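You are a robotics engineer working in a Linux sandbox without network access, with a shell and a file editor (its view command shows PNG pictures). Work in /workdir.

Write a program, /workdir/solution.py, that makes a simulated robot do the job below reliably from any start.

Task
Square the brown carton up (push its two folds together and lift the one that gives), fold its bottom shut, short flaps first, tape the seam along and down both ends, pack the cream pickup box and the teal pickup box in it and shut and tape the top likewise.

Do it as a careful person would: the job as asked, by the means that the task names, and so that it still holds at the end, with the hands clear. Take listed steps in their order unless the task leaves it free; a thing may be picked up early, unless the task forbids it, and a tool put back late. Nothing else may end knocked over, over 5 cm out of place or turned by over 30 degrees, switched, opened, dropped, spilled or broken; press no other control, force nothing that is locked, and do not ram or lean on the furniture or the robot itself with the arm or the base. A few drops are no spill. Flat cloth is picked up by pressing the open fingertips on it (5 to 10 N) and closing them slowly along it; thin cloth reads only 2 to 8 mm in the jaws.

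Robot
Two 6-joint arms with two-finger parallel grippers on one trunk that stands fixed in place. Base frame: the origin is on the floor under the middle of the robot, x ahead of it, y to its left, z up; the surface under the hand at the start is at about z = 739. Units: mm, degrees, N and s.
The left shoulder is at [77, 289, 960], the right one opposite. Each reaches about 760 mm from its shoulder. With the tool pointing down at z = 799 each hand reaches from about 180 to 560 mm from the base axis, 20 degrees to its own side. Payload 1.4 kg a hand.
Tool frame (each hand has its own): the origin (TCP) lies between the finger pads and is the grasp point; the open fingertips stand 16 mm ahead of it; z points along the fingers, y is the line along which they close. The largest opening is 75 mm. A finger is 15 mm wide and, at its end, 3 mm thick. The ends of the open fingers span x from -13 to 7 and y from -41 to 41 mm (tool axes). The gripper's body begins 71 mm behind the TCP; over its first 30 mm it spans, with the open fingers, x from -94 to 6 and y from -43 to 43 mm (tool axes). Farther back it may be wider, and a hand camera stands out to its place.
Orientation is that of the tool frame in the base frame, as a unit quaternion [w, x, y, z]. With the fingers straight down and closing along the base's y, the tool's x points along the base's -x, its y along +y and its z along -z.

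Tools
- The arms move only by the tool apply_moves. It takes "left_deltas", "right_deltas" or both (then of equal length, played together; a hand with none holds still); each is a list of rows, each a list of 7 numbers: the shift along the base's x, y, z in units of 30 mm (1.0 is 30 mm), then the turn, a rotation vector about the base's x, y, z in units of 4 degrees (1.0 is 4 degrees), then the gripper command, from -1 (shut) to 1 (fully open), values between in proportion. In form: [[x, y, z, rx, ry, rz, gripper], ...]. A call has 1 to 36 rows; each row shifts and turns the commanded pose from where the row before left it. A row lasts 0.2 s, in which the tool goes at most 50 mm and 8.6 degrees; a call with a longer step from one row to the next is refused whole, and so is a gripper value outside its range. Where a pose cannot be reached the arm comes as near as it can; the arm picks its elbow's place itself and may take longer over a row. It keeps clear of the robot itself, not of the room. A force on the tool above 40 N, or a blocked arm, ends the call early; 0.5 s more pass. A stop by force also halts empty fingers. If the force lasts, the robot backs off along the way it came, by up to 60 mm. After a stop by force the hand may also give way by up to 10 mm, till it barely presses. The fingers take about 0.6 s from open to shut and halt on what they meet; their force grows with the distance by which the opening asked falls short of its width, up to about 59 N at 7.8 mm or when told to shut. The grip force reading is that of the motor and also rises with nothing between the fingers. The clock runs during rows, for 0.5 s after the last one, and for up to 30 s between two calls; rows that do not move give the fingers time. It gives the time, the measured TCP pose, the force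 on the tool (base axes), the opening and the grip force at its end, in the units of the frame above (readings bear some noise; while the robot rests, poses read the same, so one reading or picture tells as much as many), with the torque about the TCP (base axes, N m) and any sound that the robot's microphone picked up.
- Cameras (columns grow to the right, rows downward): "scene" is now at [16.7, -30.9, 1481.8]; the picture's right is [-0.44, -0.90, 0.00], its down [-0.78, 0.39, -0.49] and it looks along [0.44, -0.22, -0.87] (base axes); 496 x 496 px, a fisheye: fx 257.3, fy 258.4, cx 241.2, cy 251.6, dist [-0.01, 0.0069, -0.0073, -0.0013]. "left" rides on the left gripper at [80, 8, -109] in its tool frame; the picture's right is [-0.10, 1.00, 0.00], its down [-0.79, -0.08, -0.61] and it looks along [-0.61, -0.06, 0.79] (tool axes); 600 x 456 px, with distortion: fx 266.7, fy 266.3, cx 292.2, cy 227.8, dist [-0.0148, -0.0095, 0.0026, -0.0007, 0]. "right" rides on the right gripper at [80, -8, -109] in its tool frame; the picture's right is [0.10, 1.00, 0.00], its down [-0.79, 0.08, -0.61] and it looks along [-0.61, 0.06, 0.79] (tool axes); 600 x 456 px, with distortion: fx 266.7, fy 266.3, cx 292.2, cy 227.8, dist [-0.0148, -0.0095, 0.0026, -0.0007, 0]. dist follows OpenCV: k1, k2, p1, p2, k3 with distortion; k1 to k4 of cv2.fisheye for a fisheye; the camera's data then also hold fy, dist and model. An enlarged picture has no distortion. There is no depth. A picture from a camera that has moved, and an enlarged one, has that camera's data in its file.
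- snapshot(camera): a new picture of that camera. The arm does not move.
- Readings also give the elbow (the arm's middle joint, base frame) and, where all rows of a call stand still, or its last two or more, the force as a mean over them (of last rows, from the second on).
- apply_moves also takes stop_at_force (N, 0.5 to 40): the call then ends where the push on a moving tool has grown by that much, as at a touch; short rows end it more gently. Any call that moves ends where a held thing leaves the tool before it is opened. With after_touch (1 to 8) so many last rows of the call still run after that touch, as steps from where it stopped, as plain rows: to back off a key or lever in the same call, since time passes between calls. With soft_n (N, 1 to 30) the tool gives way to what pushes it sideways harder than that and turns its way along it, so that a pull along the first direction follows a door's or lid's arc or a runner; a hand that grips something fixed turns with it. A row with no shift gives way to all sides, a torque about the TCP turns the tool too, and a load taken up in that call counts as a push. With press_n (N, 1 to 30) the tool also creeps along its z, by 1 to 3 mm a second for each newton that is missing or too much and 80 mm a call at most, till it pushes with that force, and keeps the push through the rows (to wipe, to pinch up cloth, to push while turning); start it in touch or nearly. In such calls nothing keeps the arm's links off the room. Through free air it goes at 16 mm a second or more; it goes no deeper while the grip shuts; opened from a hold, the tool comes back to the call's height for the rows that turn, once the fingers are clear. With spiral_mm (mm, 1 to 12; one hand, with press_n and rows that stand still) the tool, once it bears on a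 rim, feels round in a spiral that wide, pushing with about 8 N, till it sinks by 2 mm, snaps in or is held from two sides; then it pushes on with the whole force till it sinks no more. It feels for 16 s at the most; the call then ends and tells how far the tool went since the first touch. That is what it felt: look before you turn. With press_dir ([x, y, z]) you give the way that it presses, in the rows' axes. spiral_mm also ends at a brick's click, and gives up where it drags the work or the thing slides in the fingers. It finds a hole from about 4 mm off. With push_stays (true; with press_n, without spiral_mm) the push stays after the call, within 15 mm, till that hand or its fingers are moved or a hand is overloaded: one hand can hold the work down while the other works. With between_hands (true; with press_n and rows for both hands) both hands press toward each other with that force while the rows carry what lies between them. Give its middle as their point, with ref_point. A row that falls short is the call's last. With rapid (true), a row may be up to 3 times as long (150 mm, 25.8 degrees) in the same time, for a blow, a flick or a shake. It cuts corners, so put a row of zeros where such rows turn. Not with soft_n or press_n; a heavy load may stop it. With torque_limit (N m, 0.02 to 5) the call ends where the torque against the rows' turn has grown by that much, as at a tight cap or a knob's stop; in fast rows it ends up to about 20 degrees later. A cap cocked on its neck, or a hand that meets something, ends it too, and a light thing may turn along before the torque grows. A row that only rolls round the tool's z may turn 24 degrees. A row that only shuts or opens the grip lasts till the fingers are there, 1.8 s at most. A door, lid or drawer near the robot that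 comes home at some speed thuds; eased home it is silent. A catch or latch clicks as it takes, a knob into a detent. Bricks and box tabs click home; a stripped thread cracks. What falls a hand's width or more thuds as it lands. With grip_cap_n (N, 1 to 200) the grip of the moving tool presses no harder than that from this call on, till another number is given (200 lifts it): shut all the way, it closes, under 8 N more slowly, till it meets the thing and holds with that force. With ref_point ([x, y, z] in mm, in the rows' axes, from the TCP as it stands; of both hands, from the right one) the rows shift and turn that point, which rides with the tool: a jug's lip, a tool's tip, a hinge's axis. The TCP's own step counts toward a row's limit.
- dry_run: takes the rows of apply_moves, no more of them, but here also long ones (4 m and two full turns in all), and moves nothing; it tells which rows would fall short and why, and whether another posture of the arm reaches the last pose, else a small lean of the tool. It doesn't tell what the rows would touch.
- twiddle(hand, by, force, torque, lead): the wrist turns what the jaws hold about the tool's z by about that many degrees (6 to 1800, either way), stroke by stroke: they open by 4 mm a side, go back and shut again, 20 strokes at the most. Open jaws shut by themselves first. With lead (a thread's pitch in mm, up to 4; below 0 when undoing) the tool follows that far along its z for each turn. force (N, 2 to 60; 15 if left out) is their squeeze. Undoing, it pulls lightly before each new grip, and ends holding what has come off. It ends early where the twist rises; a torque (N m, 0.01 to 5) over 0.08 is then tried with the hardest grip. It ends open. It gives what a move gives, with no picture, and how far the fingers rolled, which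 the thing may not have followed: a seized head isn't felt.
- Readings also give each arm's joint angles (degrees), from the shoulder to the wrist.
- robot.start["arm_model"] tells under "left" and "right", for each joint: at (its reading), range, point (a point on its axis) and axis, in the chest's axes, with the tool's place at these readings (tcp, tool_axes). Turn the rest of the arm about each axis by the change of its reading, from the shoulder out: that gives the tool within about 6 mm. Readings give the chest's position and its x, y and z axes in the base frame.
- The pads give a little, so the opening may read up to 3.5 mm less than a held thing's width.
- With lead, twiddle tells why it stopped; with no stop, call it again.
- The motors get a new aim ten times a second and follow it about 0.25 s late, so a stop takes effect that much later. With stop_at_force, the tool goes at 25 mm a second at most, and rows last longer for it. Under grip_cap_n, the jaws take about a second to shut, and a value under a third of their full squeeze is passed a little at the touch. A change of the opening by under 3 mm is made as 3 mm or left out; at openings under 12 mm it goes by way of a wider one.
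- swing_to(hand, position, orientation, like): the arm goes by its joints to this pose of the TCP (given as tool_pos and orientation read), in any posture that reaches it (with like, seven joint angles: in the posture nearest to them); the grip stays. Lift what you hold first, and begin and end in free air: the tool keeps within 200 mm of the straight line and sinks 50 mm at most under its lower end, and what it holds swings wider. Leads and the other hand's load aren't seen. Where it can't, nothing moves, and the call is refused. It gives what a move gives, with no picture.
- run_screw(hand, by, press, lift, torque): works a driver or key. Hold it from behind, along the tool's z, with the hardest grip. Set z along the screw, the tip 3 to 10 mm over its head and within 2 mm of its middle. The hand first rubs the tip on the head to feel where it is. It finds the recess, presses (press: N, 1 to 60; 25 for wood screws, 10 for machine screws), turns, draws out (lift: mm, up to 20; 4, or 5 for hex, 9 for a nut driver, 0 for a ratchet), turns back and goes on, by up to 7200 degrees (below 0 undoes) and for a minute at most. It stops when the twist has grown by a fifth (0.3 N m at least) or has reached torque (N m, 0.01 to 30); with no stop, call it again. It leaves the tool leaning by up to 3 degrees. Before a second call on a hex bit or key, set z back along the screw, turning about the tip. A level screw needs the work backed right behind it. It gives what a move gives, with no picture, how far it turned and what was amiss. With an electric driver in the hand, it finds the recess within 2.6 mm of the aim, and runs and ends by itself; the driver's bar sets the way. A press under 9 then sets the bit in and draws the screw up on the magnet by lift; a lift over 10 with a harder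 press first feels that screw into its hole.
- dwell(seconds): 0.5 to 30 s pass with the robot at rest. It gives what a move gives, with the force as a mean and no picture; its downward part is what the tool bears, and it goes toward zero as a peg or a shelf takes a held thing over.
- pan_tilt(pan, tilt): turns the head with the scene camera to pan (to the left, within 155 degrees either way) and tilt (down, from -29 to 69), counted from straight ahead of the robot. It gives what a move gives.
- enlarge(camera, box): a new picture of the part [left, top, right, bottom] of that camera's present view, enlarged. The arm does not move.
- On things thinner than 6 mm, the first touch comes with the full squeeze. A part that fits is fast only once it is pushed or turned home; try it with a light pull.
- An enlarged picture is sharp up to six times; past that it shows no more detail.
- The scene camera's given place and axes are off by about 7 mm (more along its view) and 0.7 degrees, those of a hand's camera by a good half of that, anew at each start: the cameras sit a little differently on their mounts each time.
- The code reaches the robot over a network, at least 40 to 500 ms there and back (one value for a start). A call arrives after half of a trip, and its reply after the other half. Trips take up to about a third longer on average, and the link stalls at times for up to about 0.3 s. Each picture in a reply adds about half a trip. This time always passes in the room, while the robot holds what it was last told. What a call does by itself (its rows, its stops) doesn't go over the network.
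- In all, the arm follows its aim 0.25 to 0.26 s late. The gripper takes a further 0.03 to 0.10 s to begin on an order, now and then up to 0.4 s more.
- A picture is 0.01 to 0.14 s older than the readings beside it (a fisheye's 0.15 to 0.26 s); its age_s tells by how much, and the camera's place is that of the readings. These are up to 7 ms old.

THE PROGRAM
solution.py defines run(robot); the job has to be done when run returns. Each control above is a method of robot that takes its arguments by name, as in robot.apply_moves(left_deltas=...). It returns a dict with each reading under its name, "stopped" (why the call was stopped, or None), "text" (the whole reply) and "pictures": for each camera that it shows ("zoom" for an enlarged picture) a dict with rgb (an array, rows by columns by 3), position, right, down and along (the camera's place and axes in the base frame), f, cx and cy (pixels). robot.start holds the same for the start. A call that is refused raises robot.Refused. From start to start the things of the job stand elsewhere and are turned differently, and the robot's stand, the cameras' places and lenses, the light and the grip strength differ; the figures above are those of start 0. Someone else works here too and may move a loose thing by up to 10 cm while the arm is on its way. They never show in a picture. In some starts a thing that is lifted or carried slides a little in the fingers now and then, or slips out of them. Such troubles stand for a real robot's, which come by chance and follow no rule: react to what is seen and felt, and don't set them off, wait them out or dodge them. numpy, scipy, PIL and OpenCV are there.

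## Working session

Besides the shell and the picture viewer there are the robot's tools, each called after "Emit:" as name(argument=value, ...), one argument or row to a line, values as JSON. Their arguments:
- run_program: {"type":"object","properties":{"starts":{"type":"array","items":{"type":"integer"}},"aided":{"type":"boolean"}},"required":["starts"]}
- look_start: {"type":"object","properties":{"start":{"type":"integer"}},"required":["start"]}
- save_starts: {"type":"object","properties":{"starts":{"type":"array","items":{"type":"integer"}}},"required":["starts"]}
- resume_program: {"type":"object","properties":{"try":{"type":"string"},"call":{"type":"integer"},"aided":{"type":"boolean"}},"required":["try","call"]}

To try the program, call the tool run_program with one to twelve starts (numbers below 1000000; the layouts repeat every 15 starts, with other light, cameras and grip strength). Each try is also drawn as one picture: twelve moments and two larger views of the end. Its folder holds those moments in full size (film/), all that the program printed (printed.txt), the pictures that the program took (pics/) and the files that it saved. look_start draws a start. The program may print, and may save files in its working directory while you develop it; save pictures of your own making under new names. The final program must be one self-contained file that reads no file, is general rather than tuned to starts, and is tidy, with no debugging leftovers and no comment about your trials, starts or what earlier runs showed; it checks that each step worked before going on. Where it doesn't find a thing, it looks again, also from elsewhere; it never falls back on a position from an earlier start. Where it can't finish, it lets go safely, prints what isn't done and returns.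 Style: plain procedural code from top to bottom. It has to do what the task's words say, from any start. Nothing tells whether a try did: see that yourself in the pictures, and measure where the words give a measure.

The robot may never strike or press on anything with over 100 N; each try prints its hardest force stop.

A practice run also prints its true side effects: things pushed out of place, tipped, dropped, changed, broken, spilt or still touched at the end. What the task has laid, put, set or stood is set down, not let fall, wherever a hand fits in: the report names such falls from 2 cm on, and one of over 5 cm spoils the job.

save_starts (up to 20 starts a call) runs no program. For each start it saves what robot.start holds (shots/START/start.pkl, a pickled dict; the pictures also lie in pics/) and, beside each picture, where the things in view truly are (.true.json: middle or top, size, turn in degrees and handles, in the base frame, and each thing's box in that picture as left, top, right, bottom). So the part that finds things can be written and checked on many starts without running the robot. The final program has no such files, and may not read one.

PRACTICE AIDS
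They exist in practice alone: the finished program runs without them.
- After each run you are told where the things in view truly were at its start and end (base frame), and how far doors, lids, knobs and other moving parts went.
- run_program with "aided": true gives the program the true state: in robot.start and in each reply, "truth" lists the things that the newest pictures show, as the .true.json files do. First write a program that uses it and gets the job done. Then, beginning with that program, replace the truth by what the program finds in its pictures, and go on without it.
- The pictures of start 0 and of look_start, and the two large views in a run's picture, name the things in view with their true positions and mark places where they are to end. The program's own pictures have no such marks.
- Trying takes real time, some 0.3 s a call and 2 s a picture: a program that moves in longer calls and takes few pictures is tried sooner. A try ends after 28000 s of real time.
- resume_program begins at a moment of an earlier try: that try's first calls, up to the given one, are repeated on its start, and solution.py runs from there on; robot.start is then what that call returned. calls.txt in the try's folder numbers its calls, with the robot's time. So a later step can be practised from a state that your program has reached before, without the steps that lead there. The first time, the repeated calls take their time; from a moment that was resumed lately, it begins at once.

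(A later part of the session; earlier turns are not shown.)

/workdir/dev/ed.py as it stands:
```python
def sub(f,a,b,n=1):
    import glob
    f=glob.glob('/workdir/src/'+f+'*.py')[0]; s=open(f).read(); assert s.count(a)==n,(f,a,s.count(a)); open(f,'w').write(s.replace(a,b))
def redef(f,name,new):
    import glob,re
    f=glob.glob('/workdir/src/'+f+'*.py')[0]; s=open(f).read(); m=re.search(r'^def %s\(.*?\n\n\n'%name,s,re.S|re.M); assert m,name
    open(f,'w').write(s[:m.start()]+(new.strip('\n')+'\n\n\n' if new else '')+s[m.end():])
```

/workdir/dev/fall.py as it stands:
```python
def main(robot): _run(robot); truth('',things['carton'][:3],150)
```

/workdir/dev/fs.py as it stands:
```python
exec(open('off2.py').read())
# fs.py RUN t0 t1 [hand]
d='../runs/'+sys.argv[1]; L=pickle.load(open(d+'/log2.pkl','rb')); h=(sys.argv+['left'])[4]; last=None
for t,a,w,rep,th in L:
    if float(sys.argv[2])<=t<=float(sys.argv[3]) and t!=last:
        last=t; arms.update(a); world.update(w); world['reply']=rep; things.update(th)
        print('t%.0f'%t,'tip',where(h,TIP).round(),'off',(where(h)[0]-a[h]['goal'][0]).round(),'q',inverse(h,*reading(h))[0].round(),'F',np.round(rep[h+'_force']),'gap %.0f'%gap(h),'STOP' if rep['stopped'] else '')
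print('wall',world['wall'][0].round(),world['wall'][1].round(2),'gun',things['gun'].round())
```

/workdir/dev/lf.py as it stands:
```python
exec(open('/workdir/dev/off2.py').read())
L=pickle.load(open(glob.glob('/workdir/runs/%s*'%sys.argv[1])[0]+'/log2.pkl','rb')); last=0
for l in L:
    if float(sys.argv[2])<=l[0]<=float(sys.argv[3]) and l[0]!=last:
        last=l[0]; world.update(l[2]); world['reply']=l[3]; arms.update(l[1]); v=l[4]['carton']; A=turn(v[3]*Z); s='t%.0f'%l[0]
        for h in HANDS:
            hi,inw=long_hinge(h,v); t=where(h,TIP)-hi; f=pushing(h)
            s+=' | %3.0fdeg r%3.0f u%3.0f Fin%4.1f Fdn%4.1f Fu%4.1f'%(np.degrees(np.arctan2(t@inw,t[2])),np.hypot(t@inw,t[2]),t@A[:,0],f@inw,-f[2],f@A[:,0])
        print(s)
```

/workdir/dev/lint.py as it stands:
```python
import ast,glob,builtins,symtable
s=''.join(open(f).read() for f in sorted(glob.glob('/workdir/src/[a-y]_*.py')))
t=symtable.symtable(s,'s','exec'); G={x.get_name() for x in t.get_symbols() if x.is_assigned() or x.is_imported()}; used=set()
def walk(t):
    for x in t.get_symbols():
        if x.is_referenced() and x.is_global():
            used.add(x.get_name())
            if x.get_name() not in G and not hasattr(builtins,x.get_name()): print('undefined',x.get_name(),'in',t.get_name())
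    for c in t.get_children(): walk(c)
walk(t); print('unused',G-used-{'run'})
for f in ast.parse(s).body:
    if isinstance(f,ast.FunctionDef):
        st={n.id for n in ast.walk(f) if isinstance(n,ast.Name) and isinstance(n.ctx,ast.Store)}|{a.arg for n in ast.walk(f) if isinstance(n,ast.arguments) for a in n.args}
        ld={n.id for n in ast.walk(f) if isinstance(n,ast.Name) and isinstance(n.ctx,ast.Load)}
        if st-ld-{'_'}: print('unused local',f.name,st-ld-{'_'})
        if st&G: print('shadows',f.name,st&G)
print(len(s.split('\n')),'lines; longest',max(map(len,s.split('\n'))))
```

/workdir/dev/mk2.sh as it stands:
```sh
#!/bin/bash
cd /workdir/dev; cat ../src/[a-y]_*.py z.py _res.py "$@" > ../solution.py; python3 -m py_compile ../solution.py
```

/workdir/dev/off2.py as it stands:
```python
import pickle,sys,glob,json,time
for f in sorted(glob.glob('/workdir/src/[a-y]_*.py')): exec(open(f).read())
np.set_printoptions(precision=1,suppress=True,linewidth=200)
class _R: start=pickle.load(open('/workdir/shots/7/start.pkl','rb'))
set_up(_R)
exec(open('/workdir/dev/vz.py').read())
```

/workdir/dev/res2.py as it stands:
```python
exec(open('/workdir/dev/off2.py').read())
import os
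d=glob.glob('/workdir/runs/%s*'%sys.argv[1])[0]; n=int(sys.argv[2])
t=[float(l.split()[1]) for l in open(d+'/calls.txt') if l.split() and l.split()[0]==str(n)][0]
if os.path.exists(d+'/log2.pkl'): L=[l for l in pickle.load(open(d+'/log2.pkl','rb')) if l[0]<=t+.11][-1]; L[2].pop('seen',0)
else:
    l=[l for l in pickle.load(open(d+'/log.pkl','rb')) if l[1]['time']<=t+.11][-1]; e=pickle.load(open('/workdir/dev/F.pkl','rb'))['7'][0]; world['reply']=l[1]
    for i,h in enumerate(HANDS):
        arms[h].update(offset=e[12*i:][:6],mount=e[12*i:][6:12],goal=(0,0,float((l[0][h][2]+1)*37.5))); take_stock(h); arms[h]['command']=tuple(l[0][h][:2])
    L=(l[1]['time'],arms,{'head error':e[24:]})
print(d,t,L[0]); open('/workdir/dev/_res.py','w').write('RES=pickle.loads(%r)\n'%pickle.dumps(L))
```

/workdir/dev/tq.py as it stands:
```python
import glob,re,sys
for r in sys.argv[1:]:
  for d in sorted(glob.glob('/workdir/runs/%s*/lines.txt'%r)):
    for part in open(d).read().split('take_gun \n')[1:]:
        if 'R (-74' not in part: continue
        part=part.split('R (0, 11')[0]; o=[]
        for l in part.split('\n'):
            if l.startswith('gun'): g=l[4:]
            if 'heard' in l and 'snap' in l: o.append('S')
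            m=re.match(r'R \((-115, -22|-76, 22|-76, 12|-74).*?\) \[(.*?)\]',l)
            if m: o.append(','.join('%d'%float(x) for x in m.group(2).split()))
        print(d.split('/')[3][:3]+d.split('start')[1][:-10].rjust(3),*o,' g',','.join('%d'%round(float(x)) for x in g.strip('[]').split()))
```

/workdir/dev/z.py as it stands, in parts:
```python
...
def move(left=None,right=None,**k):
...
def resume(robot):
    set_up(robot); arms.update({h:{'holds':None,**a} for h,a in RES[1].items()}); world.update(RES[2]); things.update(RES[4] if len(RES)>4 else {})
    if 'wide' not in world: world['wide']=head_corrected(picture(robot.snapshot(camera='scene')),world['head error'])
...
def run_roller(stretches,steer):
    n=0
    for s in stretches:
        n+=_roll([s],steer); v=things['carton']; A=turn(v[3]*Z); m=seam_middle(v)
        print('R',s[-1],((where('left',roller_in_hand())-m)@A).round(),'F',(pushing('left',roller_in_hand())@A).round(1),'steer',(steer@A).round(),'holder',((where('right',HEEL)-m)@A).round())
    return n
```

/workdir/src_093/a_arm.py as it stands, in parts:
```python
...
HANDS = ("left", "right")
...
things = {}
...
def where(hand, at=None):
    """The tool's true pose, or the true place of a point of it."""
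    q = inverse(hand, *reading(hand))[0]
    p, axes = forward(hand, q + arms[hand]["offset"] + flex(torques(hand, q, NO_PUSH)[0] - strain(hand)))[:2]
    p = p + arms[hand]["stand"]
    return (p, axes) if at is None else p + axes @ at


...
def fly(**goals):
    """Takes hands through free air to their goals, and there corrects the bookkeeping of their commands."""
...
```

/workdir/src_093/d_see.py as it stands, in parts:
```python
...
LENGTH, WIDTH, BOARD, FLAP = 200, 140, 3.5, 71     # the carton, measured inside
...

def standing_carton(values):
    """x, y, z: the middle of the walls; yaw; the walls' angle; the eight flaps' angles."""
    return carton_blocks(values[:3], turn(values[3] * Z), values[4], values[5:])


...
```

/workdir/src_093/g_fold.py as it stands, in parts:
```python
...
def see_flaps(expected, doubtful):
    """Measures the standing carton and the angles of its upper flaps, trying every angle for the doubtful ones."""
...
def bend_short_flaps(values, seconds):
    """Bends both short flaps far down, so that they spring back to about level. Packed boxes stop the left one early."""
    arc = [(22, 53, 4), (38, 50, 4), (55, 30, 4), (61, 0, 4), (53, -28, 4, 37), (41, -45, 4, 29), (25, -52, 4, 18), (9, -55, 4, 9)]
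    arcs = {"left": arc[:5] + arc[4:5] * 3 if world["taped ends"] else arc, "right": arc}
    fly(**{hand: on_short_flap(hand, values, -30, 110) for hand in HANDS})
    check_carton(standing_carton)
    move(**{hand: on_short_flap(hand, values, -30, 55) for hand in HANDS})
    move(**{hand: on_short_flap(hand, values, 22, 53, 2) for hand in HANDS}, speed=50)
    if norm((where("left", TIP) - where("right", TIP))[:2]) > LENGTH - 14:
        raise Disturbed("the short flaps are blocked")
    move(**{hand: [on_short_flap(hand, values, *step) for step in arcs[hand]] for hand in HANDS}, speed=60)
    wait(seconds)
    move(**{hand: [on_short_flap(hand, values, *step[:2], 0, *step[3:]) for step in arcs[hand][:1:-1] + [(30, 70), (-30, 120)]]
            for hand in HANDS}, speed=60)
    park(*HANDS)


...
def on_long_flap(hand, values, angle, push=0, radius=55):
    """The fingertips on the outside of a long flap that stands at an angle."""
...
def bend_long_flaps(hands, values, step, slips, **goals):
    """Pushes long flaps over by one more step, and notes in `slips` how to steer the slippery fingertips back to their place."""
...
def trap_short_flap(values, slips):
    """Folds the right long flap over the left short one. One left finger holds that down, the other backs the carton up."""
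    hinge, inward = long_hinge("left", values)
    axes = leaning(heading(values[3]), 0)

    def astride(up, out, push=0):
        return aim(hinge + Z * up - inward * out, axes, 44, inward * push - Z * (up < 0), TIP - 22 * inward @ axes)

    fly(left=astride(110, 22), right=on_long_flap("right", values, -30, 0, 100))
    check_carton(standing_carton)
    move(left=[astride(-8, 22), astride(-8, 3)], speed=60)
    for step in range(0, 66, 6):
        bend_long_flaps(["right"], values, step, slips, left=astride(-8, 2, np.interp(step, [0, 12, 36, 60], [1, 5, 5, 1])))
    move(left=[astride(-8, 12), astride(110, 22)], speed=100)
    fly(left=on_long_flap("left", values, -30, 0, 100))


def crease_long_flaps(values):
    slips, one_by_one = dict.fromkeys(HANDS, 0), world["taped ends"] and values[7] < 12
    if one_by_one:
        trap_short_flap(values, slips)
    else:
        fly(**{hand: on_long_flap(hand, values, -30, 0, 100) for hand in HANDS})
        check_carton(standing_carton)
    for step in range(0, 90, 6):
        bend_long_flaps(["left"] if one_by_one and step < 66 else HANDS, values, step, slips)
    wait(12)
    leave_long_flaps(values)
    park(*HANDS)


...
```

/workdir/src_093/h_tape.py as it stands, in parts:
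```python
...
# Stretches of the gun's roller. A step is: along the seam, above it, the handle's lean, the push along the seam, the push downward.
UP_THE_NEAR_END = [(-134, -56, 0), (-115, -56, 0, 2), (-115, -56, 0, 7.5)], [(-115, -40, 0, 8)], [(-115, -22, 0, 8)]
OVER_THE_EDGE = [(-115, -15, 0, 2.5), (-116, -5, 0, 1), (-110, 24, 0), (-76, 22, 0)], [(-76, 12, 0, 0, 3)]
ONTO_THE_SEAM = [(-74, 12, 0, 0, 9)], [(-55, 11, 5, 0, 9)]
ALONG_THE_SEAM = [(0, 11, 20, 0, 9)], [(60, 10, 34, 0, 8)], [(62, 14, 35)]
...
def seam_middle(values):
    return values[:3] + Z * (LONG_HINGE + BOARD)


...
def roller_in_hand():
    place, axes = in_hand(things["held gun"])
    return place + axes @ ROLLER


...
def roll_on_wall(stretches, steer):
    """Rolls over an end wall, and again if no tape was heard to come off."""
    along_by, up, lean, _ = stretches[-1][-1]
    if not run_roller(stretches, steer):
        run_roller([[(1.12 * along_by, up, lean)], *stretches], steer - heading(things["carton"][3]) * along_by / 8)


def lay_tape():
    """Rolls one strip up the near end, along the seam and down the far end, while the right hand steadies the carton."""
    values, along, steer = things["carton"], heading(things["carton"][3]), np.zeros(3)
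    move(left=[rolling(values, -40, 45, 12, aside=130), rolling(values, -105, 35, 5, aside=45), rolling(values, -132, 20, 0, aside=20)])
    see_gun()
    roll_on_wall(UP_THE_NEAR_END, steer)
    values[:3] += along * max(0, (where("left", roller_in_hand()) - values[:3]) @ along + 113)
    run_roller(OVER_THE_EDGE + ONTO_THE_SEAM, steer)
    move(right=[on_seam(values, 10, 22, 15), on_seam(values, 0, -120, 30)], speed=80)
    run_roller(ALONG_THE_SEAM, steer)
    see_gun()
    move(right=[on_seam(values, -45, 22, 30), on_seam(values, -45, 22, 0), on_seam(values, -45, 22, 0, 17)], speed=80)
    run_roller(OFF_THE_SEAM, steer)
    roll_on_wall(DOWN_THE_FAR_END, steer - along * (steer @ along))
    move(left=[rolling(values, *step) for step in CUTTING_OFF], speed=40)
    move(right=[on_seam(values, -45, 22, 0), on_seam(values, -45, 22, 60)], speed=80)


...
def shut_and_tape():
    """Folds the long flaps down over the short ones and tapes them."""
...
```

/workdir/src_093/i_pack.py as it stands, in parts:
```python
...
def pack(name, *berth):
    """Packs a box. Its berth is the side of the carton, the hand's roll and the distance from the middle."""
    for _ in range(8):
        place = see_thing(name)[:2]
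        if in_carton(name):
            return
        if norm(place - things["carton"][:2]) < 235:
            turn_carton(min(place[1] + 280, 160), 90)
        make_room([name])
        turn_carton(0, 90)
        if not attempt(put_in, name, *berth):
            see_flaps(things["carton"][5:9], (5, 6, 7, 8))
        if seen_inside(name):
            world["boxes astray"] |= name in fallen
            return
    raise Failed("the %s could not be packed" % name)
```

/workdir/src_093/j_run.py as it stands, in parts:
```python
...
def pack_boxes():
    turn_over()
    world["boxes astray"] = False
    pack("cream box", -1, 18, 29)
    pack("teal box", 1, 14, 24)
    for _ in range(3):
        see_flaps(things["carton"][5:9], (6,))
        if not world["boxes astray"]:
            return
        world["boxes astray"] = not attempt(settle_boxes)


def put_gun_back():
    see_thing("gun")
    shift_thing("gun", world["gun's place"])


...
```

```bash
cd /workdir/dev; cat > _e.py <<'EOF'
from ed import *
sub('h','[(-115, -40, 0, 8)], [(-115, -22, 0, 8)]','[(-115, -40, 0, 8)], [(-115, -26, 0, 8)]')
sub('h','OVER_THE_EDGE = [(-115, -15, 0, 2.5), (-116, -5, 0, 1), (-110, 24, 0), (-76, 22, 0)], [(-76, 12, 0, 0, 3)]','OVER_THE_EDGE = [(-115, -15, 0, 2.5), (-116, -5, 0, 1), (-110, 22, 0), (-82, 20, 0)], [(-82, 12, 0, 0, 3)]')
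sub('h','ONTO_THE_SEAM = [(-74, 12, 0, 0, 9)]','ONTO_THE_SEAM = [(-80, 12, 0, 0, 9)]')
sub('h','''    roll_on_wall(UP_THE_NEAR_END, steer)
''','''    roll_on_wall(UP_THE_NEAR_END, steer)
    for up in (-22, -18, -14, -10):
        if where("left", roller_in_hand())[2] < seam_middle(values)[2] - 20:
            run_roller([[(-115, up, 0, 8)]], steer)
''')
EOF
python3 _e.py; S(){ awk -v a=$2 -v b=$3 '{if(match($0,/t[0-9]+/))t=substr($0,RSTART+1,RLENGTH-1)+0} t>=a&&t<=b' ../runs/$1/lines.txt | grep -v "reach\|^R " | sed 's/ [blfr]bf=9[0-9]//g; s/standing_ /S /' | cut -c1-120; }; declare -f S > S.sh; S 094_start19 829 921; echo; S 094_start17 816 960 | grep -v "^t.*#.*[02468] S"; python3 fs.py 094_start17 745 752 right; python3 fs.py 094_start18 817 822 right;python3 fs.py 094_start18 817 822; S 094_start18 812 834
```

```text
t830 #110 S 372 -0 854 90 92 94 92 89 90 1 2 2 0 0.41 lw=91
> t830 carry_by_end_walls 
t835 #111 S 372 1 854 90 92 94 92 89 90 1 2 1 1 0.40 lw=91
t856 #113 S 471 -0 785 89 88 5 8 -5 -2 90 86 90 88 0.23 lw=91
t856 #115 S 614 -6 785 88 89 2 9 2 2 90 87 94 88 0.36 lw=91
t856 #116 pickup_bo 463 -299 737 -51 96 52 34 0.64 
t856 #117 pickup_bo 464 -299 737 -51 96 52 34 0.64 
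> t856 carry_by_end_walls 
t876 #119 S 615 -6 785 89 89 2 9 2 2 90 87 94 88 0.34 lw=91
  !! t881 left hand : row 4 (row 4: the arm can't take that pose from this posture; short by 12.0 mm and 0.0 degrees)
t899 #120 S 437 1 785 91 89 1 8 2 -2 90 86 94 88 0.38 lw=91
> t899 carry_by_end_walls 
t904 #121 S 437 1 785 91 89 1 8 2 -2 91 87 94 88 0.38 lw=91
t920 #122 S 377 -1 785 90 89 1 8 2 -2 91 87 95 88 0.37 lw=91
> t920 put_in cream box

t816 #103 S 373 2 784 93 90 -2 -1 52 -4 90 89 86 87 0.37 lw=90
> t816 bend_short_flaps 
t826 #105 S 373 2 784 94 90 -1 -2 52 -4 90 88 86 87 0.38 bbf=89 lw=90
t847 #107 S 374 -2 784 94 90 72 93 53 -4 90 87 86 87 0.40 ltf=74 lw=90 rtf=95
> t847 carry_by_end_walls 
t874 #109 S 378 63 784 30 90 73 96 50 -0 89 88 87 88 0.36 bbf=89 ltf=74 lw=90 rtf=95
> t874 crease_long_flaps 
t925 #111 S 394 45 784 39 90 95 86 53 37 89 87 87 88 0.30 ftf=5 ltf=74 lw=90 rtf=94
t925 #113 S 396 46 784 38 89 94 87 2 5 89 86 87 88 0.35 ftf=5 ltf=74 lw=90 rtf=94
> t925 carry_by_end_walls 
t954 #115 S 380 63 784 31 89 94 86 1 5 90 86 87 88 0.38 ftf=5 ltf=74 lw=90 rtf=94
> t954 crease_long_flaps 
> t954 trap_short_flap 
t745 tip [ 531. -259.  767.] off [ 2. -3.  3.] q [ 6. 50. 75. 38. -2.  8.] F [0. 0. 0.] gap 74 
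t747 tip [ 531. -259.  753.] off [ 2. -4.  3.] q [ 6. 52. 76. 36. -2.  8.] F [-0.  0. -0.] gap 74 
wall [424. 668. 738.] [-0.1  1.   0. ] gun [350. 490. 737. -38.   0.]
t818 tip [ 399. -131.  881.] off [ 3.  0. -1.] q [ 15.  20. 103.  49.  34. -71.] F [2. 0. 1.] gap 0 
t821 tip [392. -91. 876.] off [ -1. -11.  -3.] q [ 23.  21. 102.  45.  31. -62.] F [-2. -5.  1.] gap 0 
wall [420. 595. 736.] [-0.1  1.   0. ] gun [257. 452. 738. -27.   0.]
t818 tip [353. 125. 877.] off [-2. -1. -5.] q [-18.  12. 116.  41. -34.  62.] F [-0.  0.  0.] gap 0 
t821 tip [355.  93. 867.] off [ -4.  17. -12.] q [-25.  15. 113.  38. -29.  53.] F [-0.  6.  2.] gap 0 
wall [420. 595. 736.] [-0.1  1.   0. ] gun [257. 452. 738. -27.   0.]
t815 #95 S 376 -2 785 94 89 -2 -1 4 -2 96 94 90 90 0.38 lw=91
!!! back_out t821 the short flaps are blocked
t833 #96 S 378 13 785 96 89 3 7 4 -3 96 94 90 90 0.39 ltf=3 lw=91 rtf=7
t833 #97 S 378 12 785 96 89 3 7 4 -3 96 92 90 90 0.39 ltf=3 lw=91 rtf=7
> t833 bend_short_flaps 
```

```bash
cd /workdir/dev; cat > _e.py <<'EOF'
from ed import *
sub('g','> LENGTH - 14:','> LENGTH + 1:')
sub('i','see_flaps(things["carton"][5:9], (5, 6, 7, 8))','see_flaps(things["carton"][5:9], ())')
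sub('j','see_flaps(things["carton"][5:9], (6,))','see_flaps(things["carton"][5:9], ())')
EOF
python3 _e.py; . S.sh; S 094_start17 1025 1032; python3 lf.py 094_start17 985 1020 | cut -c1-130 | awk 'NR%2==1' | head -14
```

```text
t1031 #117 S 390 36 784 24 90 91 97 50 53 90 87 87 89 0.39 ftf=53 ltf=87 lw=90 rtf=94
t1031 #118 S 391 36 784 24 89 88 96 2 53 89 87 88 88 0.43 ftf=53 ltf=87 lw=90 rtf=94
> t1031 carry_by_end_walls 
t987 |   1deg r108 u -4 Fin-0.5 Fdn-1.9 Fu 0.6 |  62deg r 53 u  3 Fin 0.6 Fdn 5.4 Fu-1.7
t993 | -24deg r 53 u  1 Fin 0.6 Fdn 0.7 Fu-0.4 |  62deg r 53 u  2 Fin 0.5 Fdn 5.3 Fu-1.8
t996 |   3deg r 54 u -1 Fin 2.3 Fdn 0.5 Fu-0.3 |  62deg r 53 u  3 Fin 0.6 Fdn 5.4 Fu-1.7
t998 |  13deg r 54 u  0 Fin 6.5 Fdn 2.4 Fu-0.4 |  62deg r 51 u  2 Fin 0.7 Fdn 4.8 Fu-2.0
t1000 |  23deg r 52 u  2 Fin 6.8 Fdn 3.2 Fu-0.8 |  63deg r 43 u  1 Fin 1.6 Fdn 4.2 Fu-1.9
t1002 |  40deg r 36 u -2 Fin 5.5 Fdn 1.0 Fu-0.8 |  65deg r 36 u -3 Fin 2.7 Fdn 4.2 Fu-1.2
t1004 |  62deg r 35 u -6 Fin 4.3 Fdn 0.0 Fu-0.8 |  70deg r 33 u -8 Fin 2.9 Fdn 3.9 Fu-0.7
t1006 |  84deg r 30 u -7 Fin 4.6 Fdn 2.2 Fu-0.9 |  77deg r 32 u -7 Fin 2.0 Fdn 4.5 Fu-0.7
t1009 |  91deg r 30 u -7 Fin 7.3 Fdn 8.8 Fu-0.6 |  78deg r 34 u -7 Fin 4.9 Fdn 9.6 Fu 2.1
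```

```bash
cd /workdir/dev; cat > _e.py <<'EOF'
from ed import *
sub('g','''    fly(left=on_long_flap("left", values, -30, 0, 100))

''','''    fly(left=on_long_flap("left", values, -30, 0, 100))
    for step in range(66, 90, 6):
        bend_long_flaps(["right"], values, step, slips)
    move(right=on_long_flap("right", values, 88, 15, 48 - slips["right"]), speed=40)

''')
sub('g','["left"] if one_by_one and step < 66 else HANDS','["left"] if one_by_one else HANDS')
sub('g','"""Folds the right long flap over the left short one. One left finger holds that down, the other backs the carton up."""','''"""Folds the right long flap over the left short one and keeps it pressed down.

    Meanwhile one left finger holds the short flap down and the other backs the carton up.
    """''')
EOF
python3 _e.py; python3 lint.py; awk '$2>1117 && $2<1120' ../runs/094_start19/calls.txt; cat > f20.py <<'EOF'
def main(robot):
    resume(robot); see_flaps(things['carton'][5:9],()); shut_and_tape(); put_gun_back()
EOF
```

```text
unused set()
1870 lines; longest 166
470 1117.8 s apply_moves
471 1118.0 s enlarge
```

```bash
cd /workdir/dev; python3 res2.py 094_start19 471; ./mk2.sh f20.py
```

```text
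/workdir/runs/094_start19 1118.0 1117.8
```

Emit:
resume_program(
  try="094_start19",
  call=471,
  aided=true,
)

```text
start 19: the program ran to its end; ended at 1327 s after 112 calls; force stops 0; side effects: none; picture: runs/095_start19/film.png
truly, at the start (base frame, mm): cream pickup box middle [456.0, -176.0, 761.0], turned 129.0 degrees; brown carton inside top [366.0, 184.0, 817.0], turned -88.0 degrees; teal pickup box middle [598.0, -245.0, 761.0], turned 77.0 degrees; brown carton left bottom flap middle [327.0, 213.0, 752.0], turned to 0.0 degrees (shut 90.0, open 0.0); brown carton left wall middle [404.0, 216.0, 752.0], turned to 2.0 degrees (shut 90.0, open 0.0); brown carton front bottom flap middle [324.0, 183.0, 746.0], turned to 0.0 degrees (shut 90.0, open 0.0); brown carton left top flap middle [482.0, 218.0, 752.0], turned to 0.0 degrees (shut 90.0, open 0.0); brown carton front top flap middle [487.0, 188.0, 746.0], turned to 0.0 degrees (shut 90.0, open 0.0); brown carton back bottom flap middle [328.0, 43.0, 754.0], turned to 0.0 degrees (shut 90.0, open 0.0); brown carton back wall middle [410.0, 46.0, 754.0], turned to 178.0 degrees (shut 90.0, open 0.0); brown carton back top flap middle [491.0, 48.0, 754.0], turned to 0.0 degrees (shut 90.0, open 0.0); brown carton right bottom flap middle [333.0, 13.0, 748.0], turned to -0.0 degrees (shut 90.0, open 0.0); brown carton right wall middle [411.0, 16.0, 748.0], turned to 2.0 degrees (shut 90.0, open 0.0); brown carton right top flap middle [488.0, 18.0, 748.0], turned to -0.0 degrees (shut 90.0, open 0.0); red tape gun middle [543.0, 400.0, 773.0], turned -8.0 degrees; green jack plug middle [592.0, -472.0, 786.0], turned -91.0 degrees
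truly, at the end (base frame, mm): brown carton middle [419.0, -1.0, 791.0], turned -147.0 degrees; red tape gun middle [546.0, 400.0, 773.0], turned -8.0 degrees; brown carton back top flap middle [363.0, 91.0, 837.0], turned to 90.5 degrees (shut 90.0, open 0.0); brown carton left top flap middle [437.0, 96.0, 832.0], turned to 91.3 degrees (shut 90.0, open 0.0); brown carton back wall middle [344.0, 121.0, 791.0], turned to 88.8 degrees (shut 90.0, open 0.0); green jack plug middle [592.0, -472.0, 786.0], turned -91.0 degrees; brown carton left wall middle [467.0, 115.0, 791.0], turned to 91.2 degrees (shut 90.0, open 0.0); yellow jack plug middle [591.0, -532.0, 786.0], turned -91.0 degrees; brown carton front top flap middle [400.0, 29.0, 837.0], turned to 90.5 degrees (shut 90.0, open 0.0); brown carton right top flap middle [326.0, 23.0, 830.0], turned to 95.3 degrees (shut 90.0, open 0.0); red jack plug middle [590.0, -592.0, 786.0], turned -91.0 degrees; brown carton right wall middle [296.0, 5.0, 791.0], turned to 91.2 degrees (shut 90.0, open 0.0)
truly, parts that move: brown carton left bottom flap turns from 90 (shut) to 0 (open) degrees: 0 at the start, 0 to 168.5 on the way, 89.7 at the end; brown carton left wall turns from 90 (shut) to 0 (open) degrees: 2 at the start, 2 to 135 on the way, 91.2 at the end; brown carton front bottom flap turns from 90 (shut) to 0 (open) degrees: 0 at the start, 0 to 90.8 on the way, 90 at the end; brown carton left top flap turns from 90 (shut) to 0 (open) degrees: 0 at the start, -1.8 to 131.3 on the way, 91.3 at the end; brown carton front top flap turns from 90 (shut) to 0 (open) degrees: 0 at the start, -2.1 to 90.6 on the way, 90.5 at the end; brown carton back bottom flap turns from 90 (shut) to 0 (open) degrees: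 0 at the start, -2 to 90.6 on the way, 90 at the end; brown carton back wall turns from 90 (shut) to 0 (open) degrees: 178 at the start, 45 to 178 on the way, 88.8 at the end; brown carton back top flap turns from 90 (shut) to 0 (open) degrees: 0 at the start, -0.1 to 90.5 on the way, 90.5 at the end
[]
```

```bash
cd /workdir/dev; python3 dg.py 095; python3 tq.py 095; python3 lf.py 095_start19 1150 1175 | cut -c1-130 | awk 'NR%3==1' | head -8; grep -B1 "hold_shut" ../runs/095_start19/lines.txt | cut -c1-130 | head -2
```

```text
095_start19 long@1118 trap@1118 hold@1184 r Sr r rr rr rr r rSr S T28 T27 mv:gun@1305
t1151 | -22deg r 54 u  2 Fin 0.5 Fdn-0.1 Fu-0.2 |  75deg r 48 u  2 Fin-1.2 Fdn14.6 Fu-1.5
t1154 |   7deg r 55 u -0 Fin 5.3 Fdn 1.3 Fu-0.1 |  75deg r 48 u  2 Fin-1.1 Fdn14.6 Fu-1.5
t1156 |  22deg r 55 u  1 Fin 9.5 Fdn 4.4 Fu 0.2 |  75deg r 48 u  2 Fin-1.1 Fdn14.7 Fu-1.5
t1158 |  44deg r 53 u  1 Fin 5.2 Fdn 5.8 Fu 0.5 |  75deg r 48 u  3 Fin-1.1 Fdn14.7 Fu-1.5
t1160 |  56deg r 52 u  1 Fin 1.9 Fdn 7.4 Fu 0.7 |  76deg r 48 u  2 Fin-1.2 Fdn14.6 Fu-1.6
t1163 |  68deg r 47 u  2 Fin-1.8 Fdn 7.9 Fu 0.4 |  76deg r 48 u  2 Fin-1.2 Fdn14.6 Fu-1.6
t1184 #5 lying_gun 488 438 732 -54 0 0.59 
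> t1184 hold_shut 
```

```bash
cd /workdir/dev; sed -i "s/'R (-74'/'R (-80'/; s/(-115, -22|-76, 22|-76, 12|-74)/(-115, -[12]|-82, 12|-80)/" tq.py; echo "" > _res.py; ./mk2.sh fall.py; cp -r ../src ../src_096
```

```text
(no output)
```

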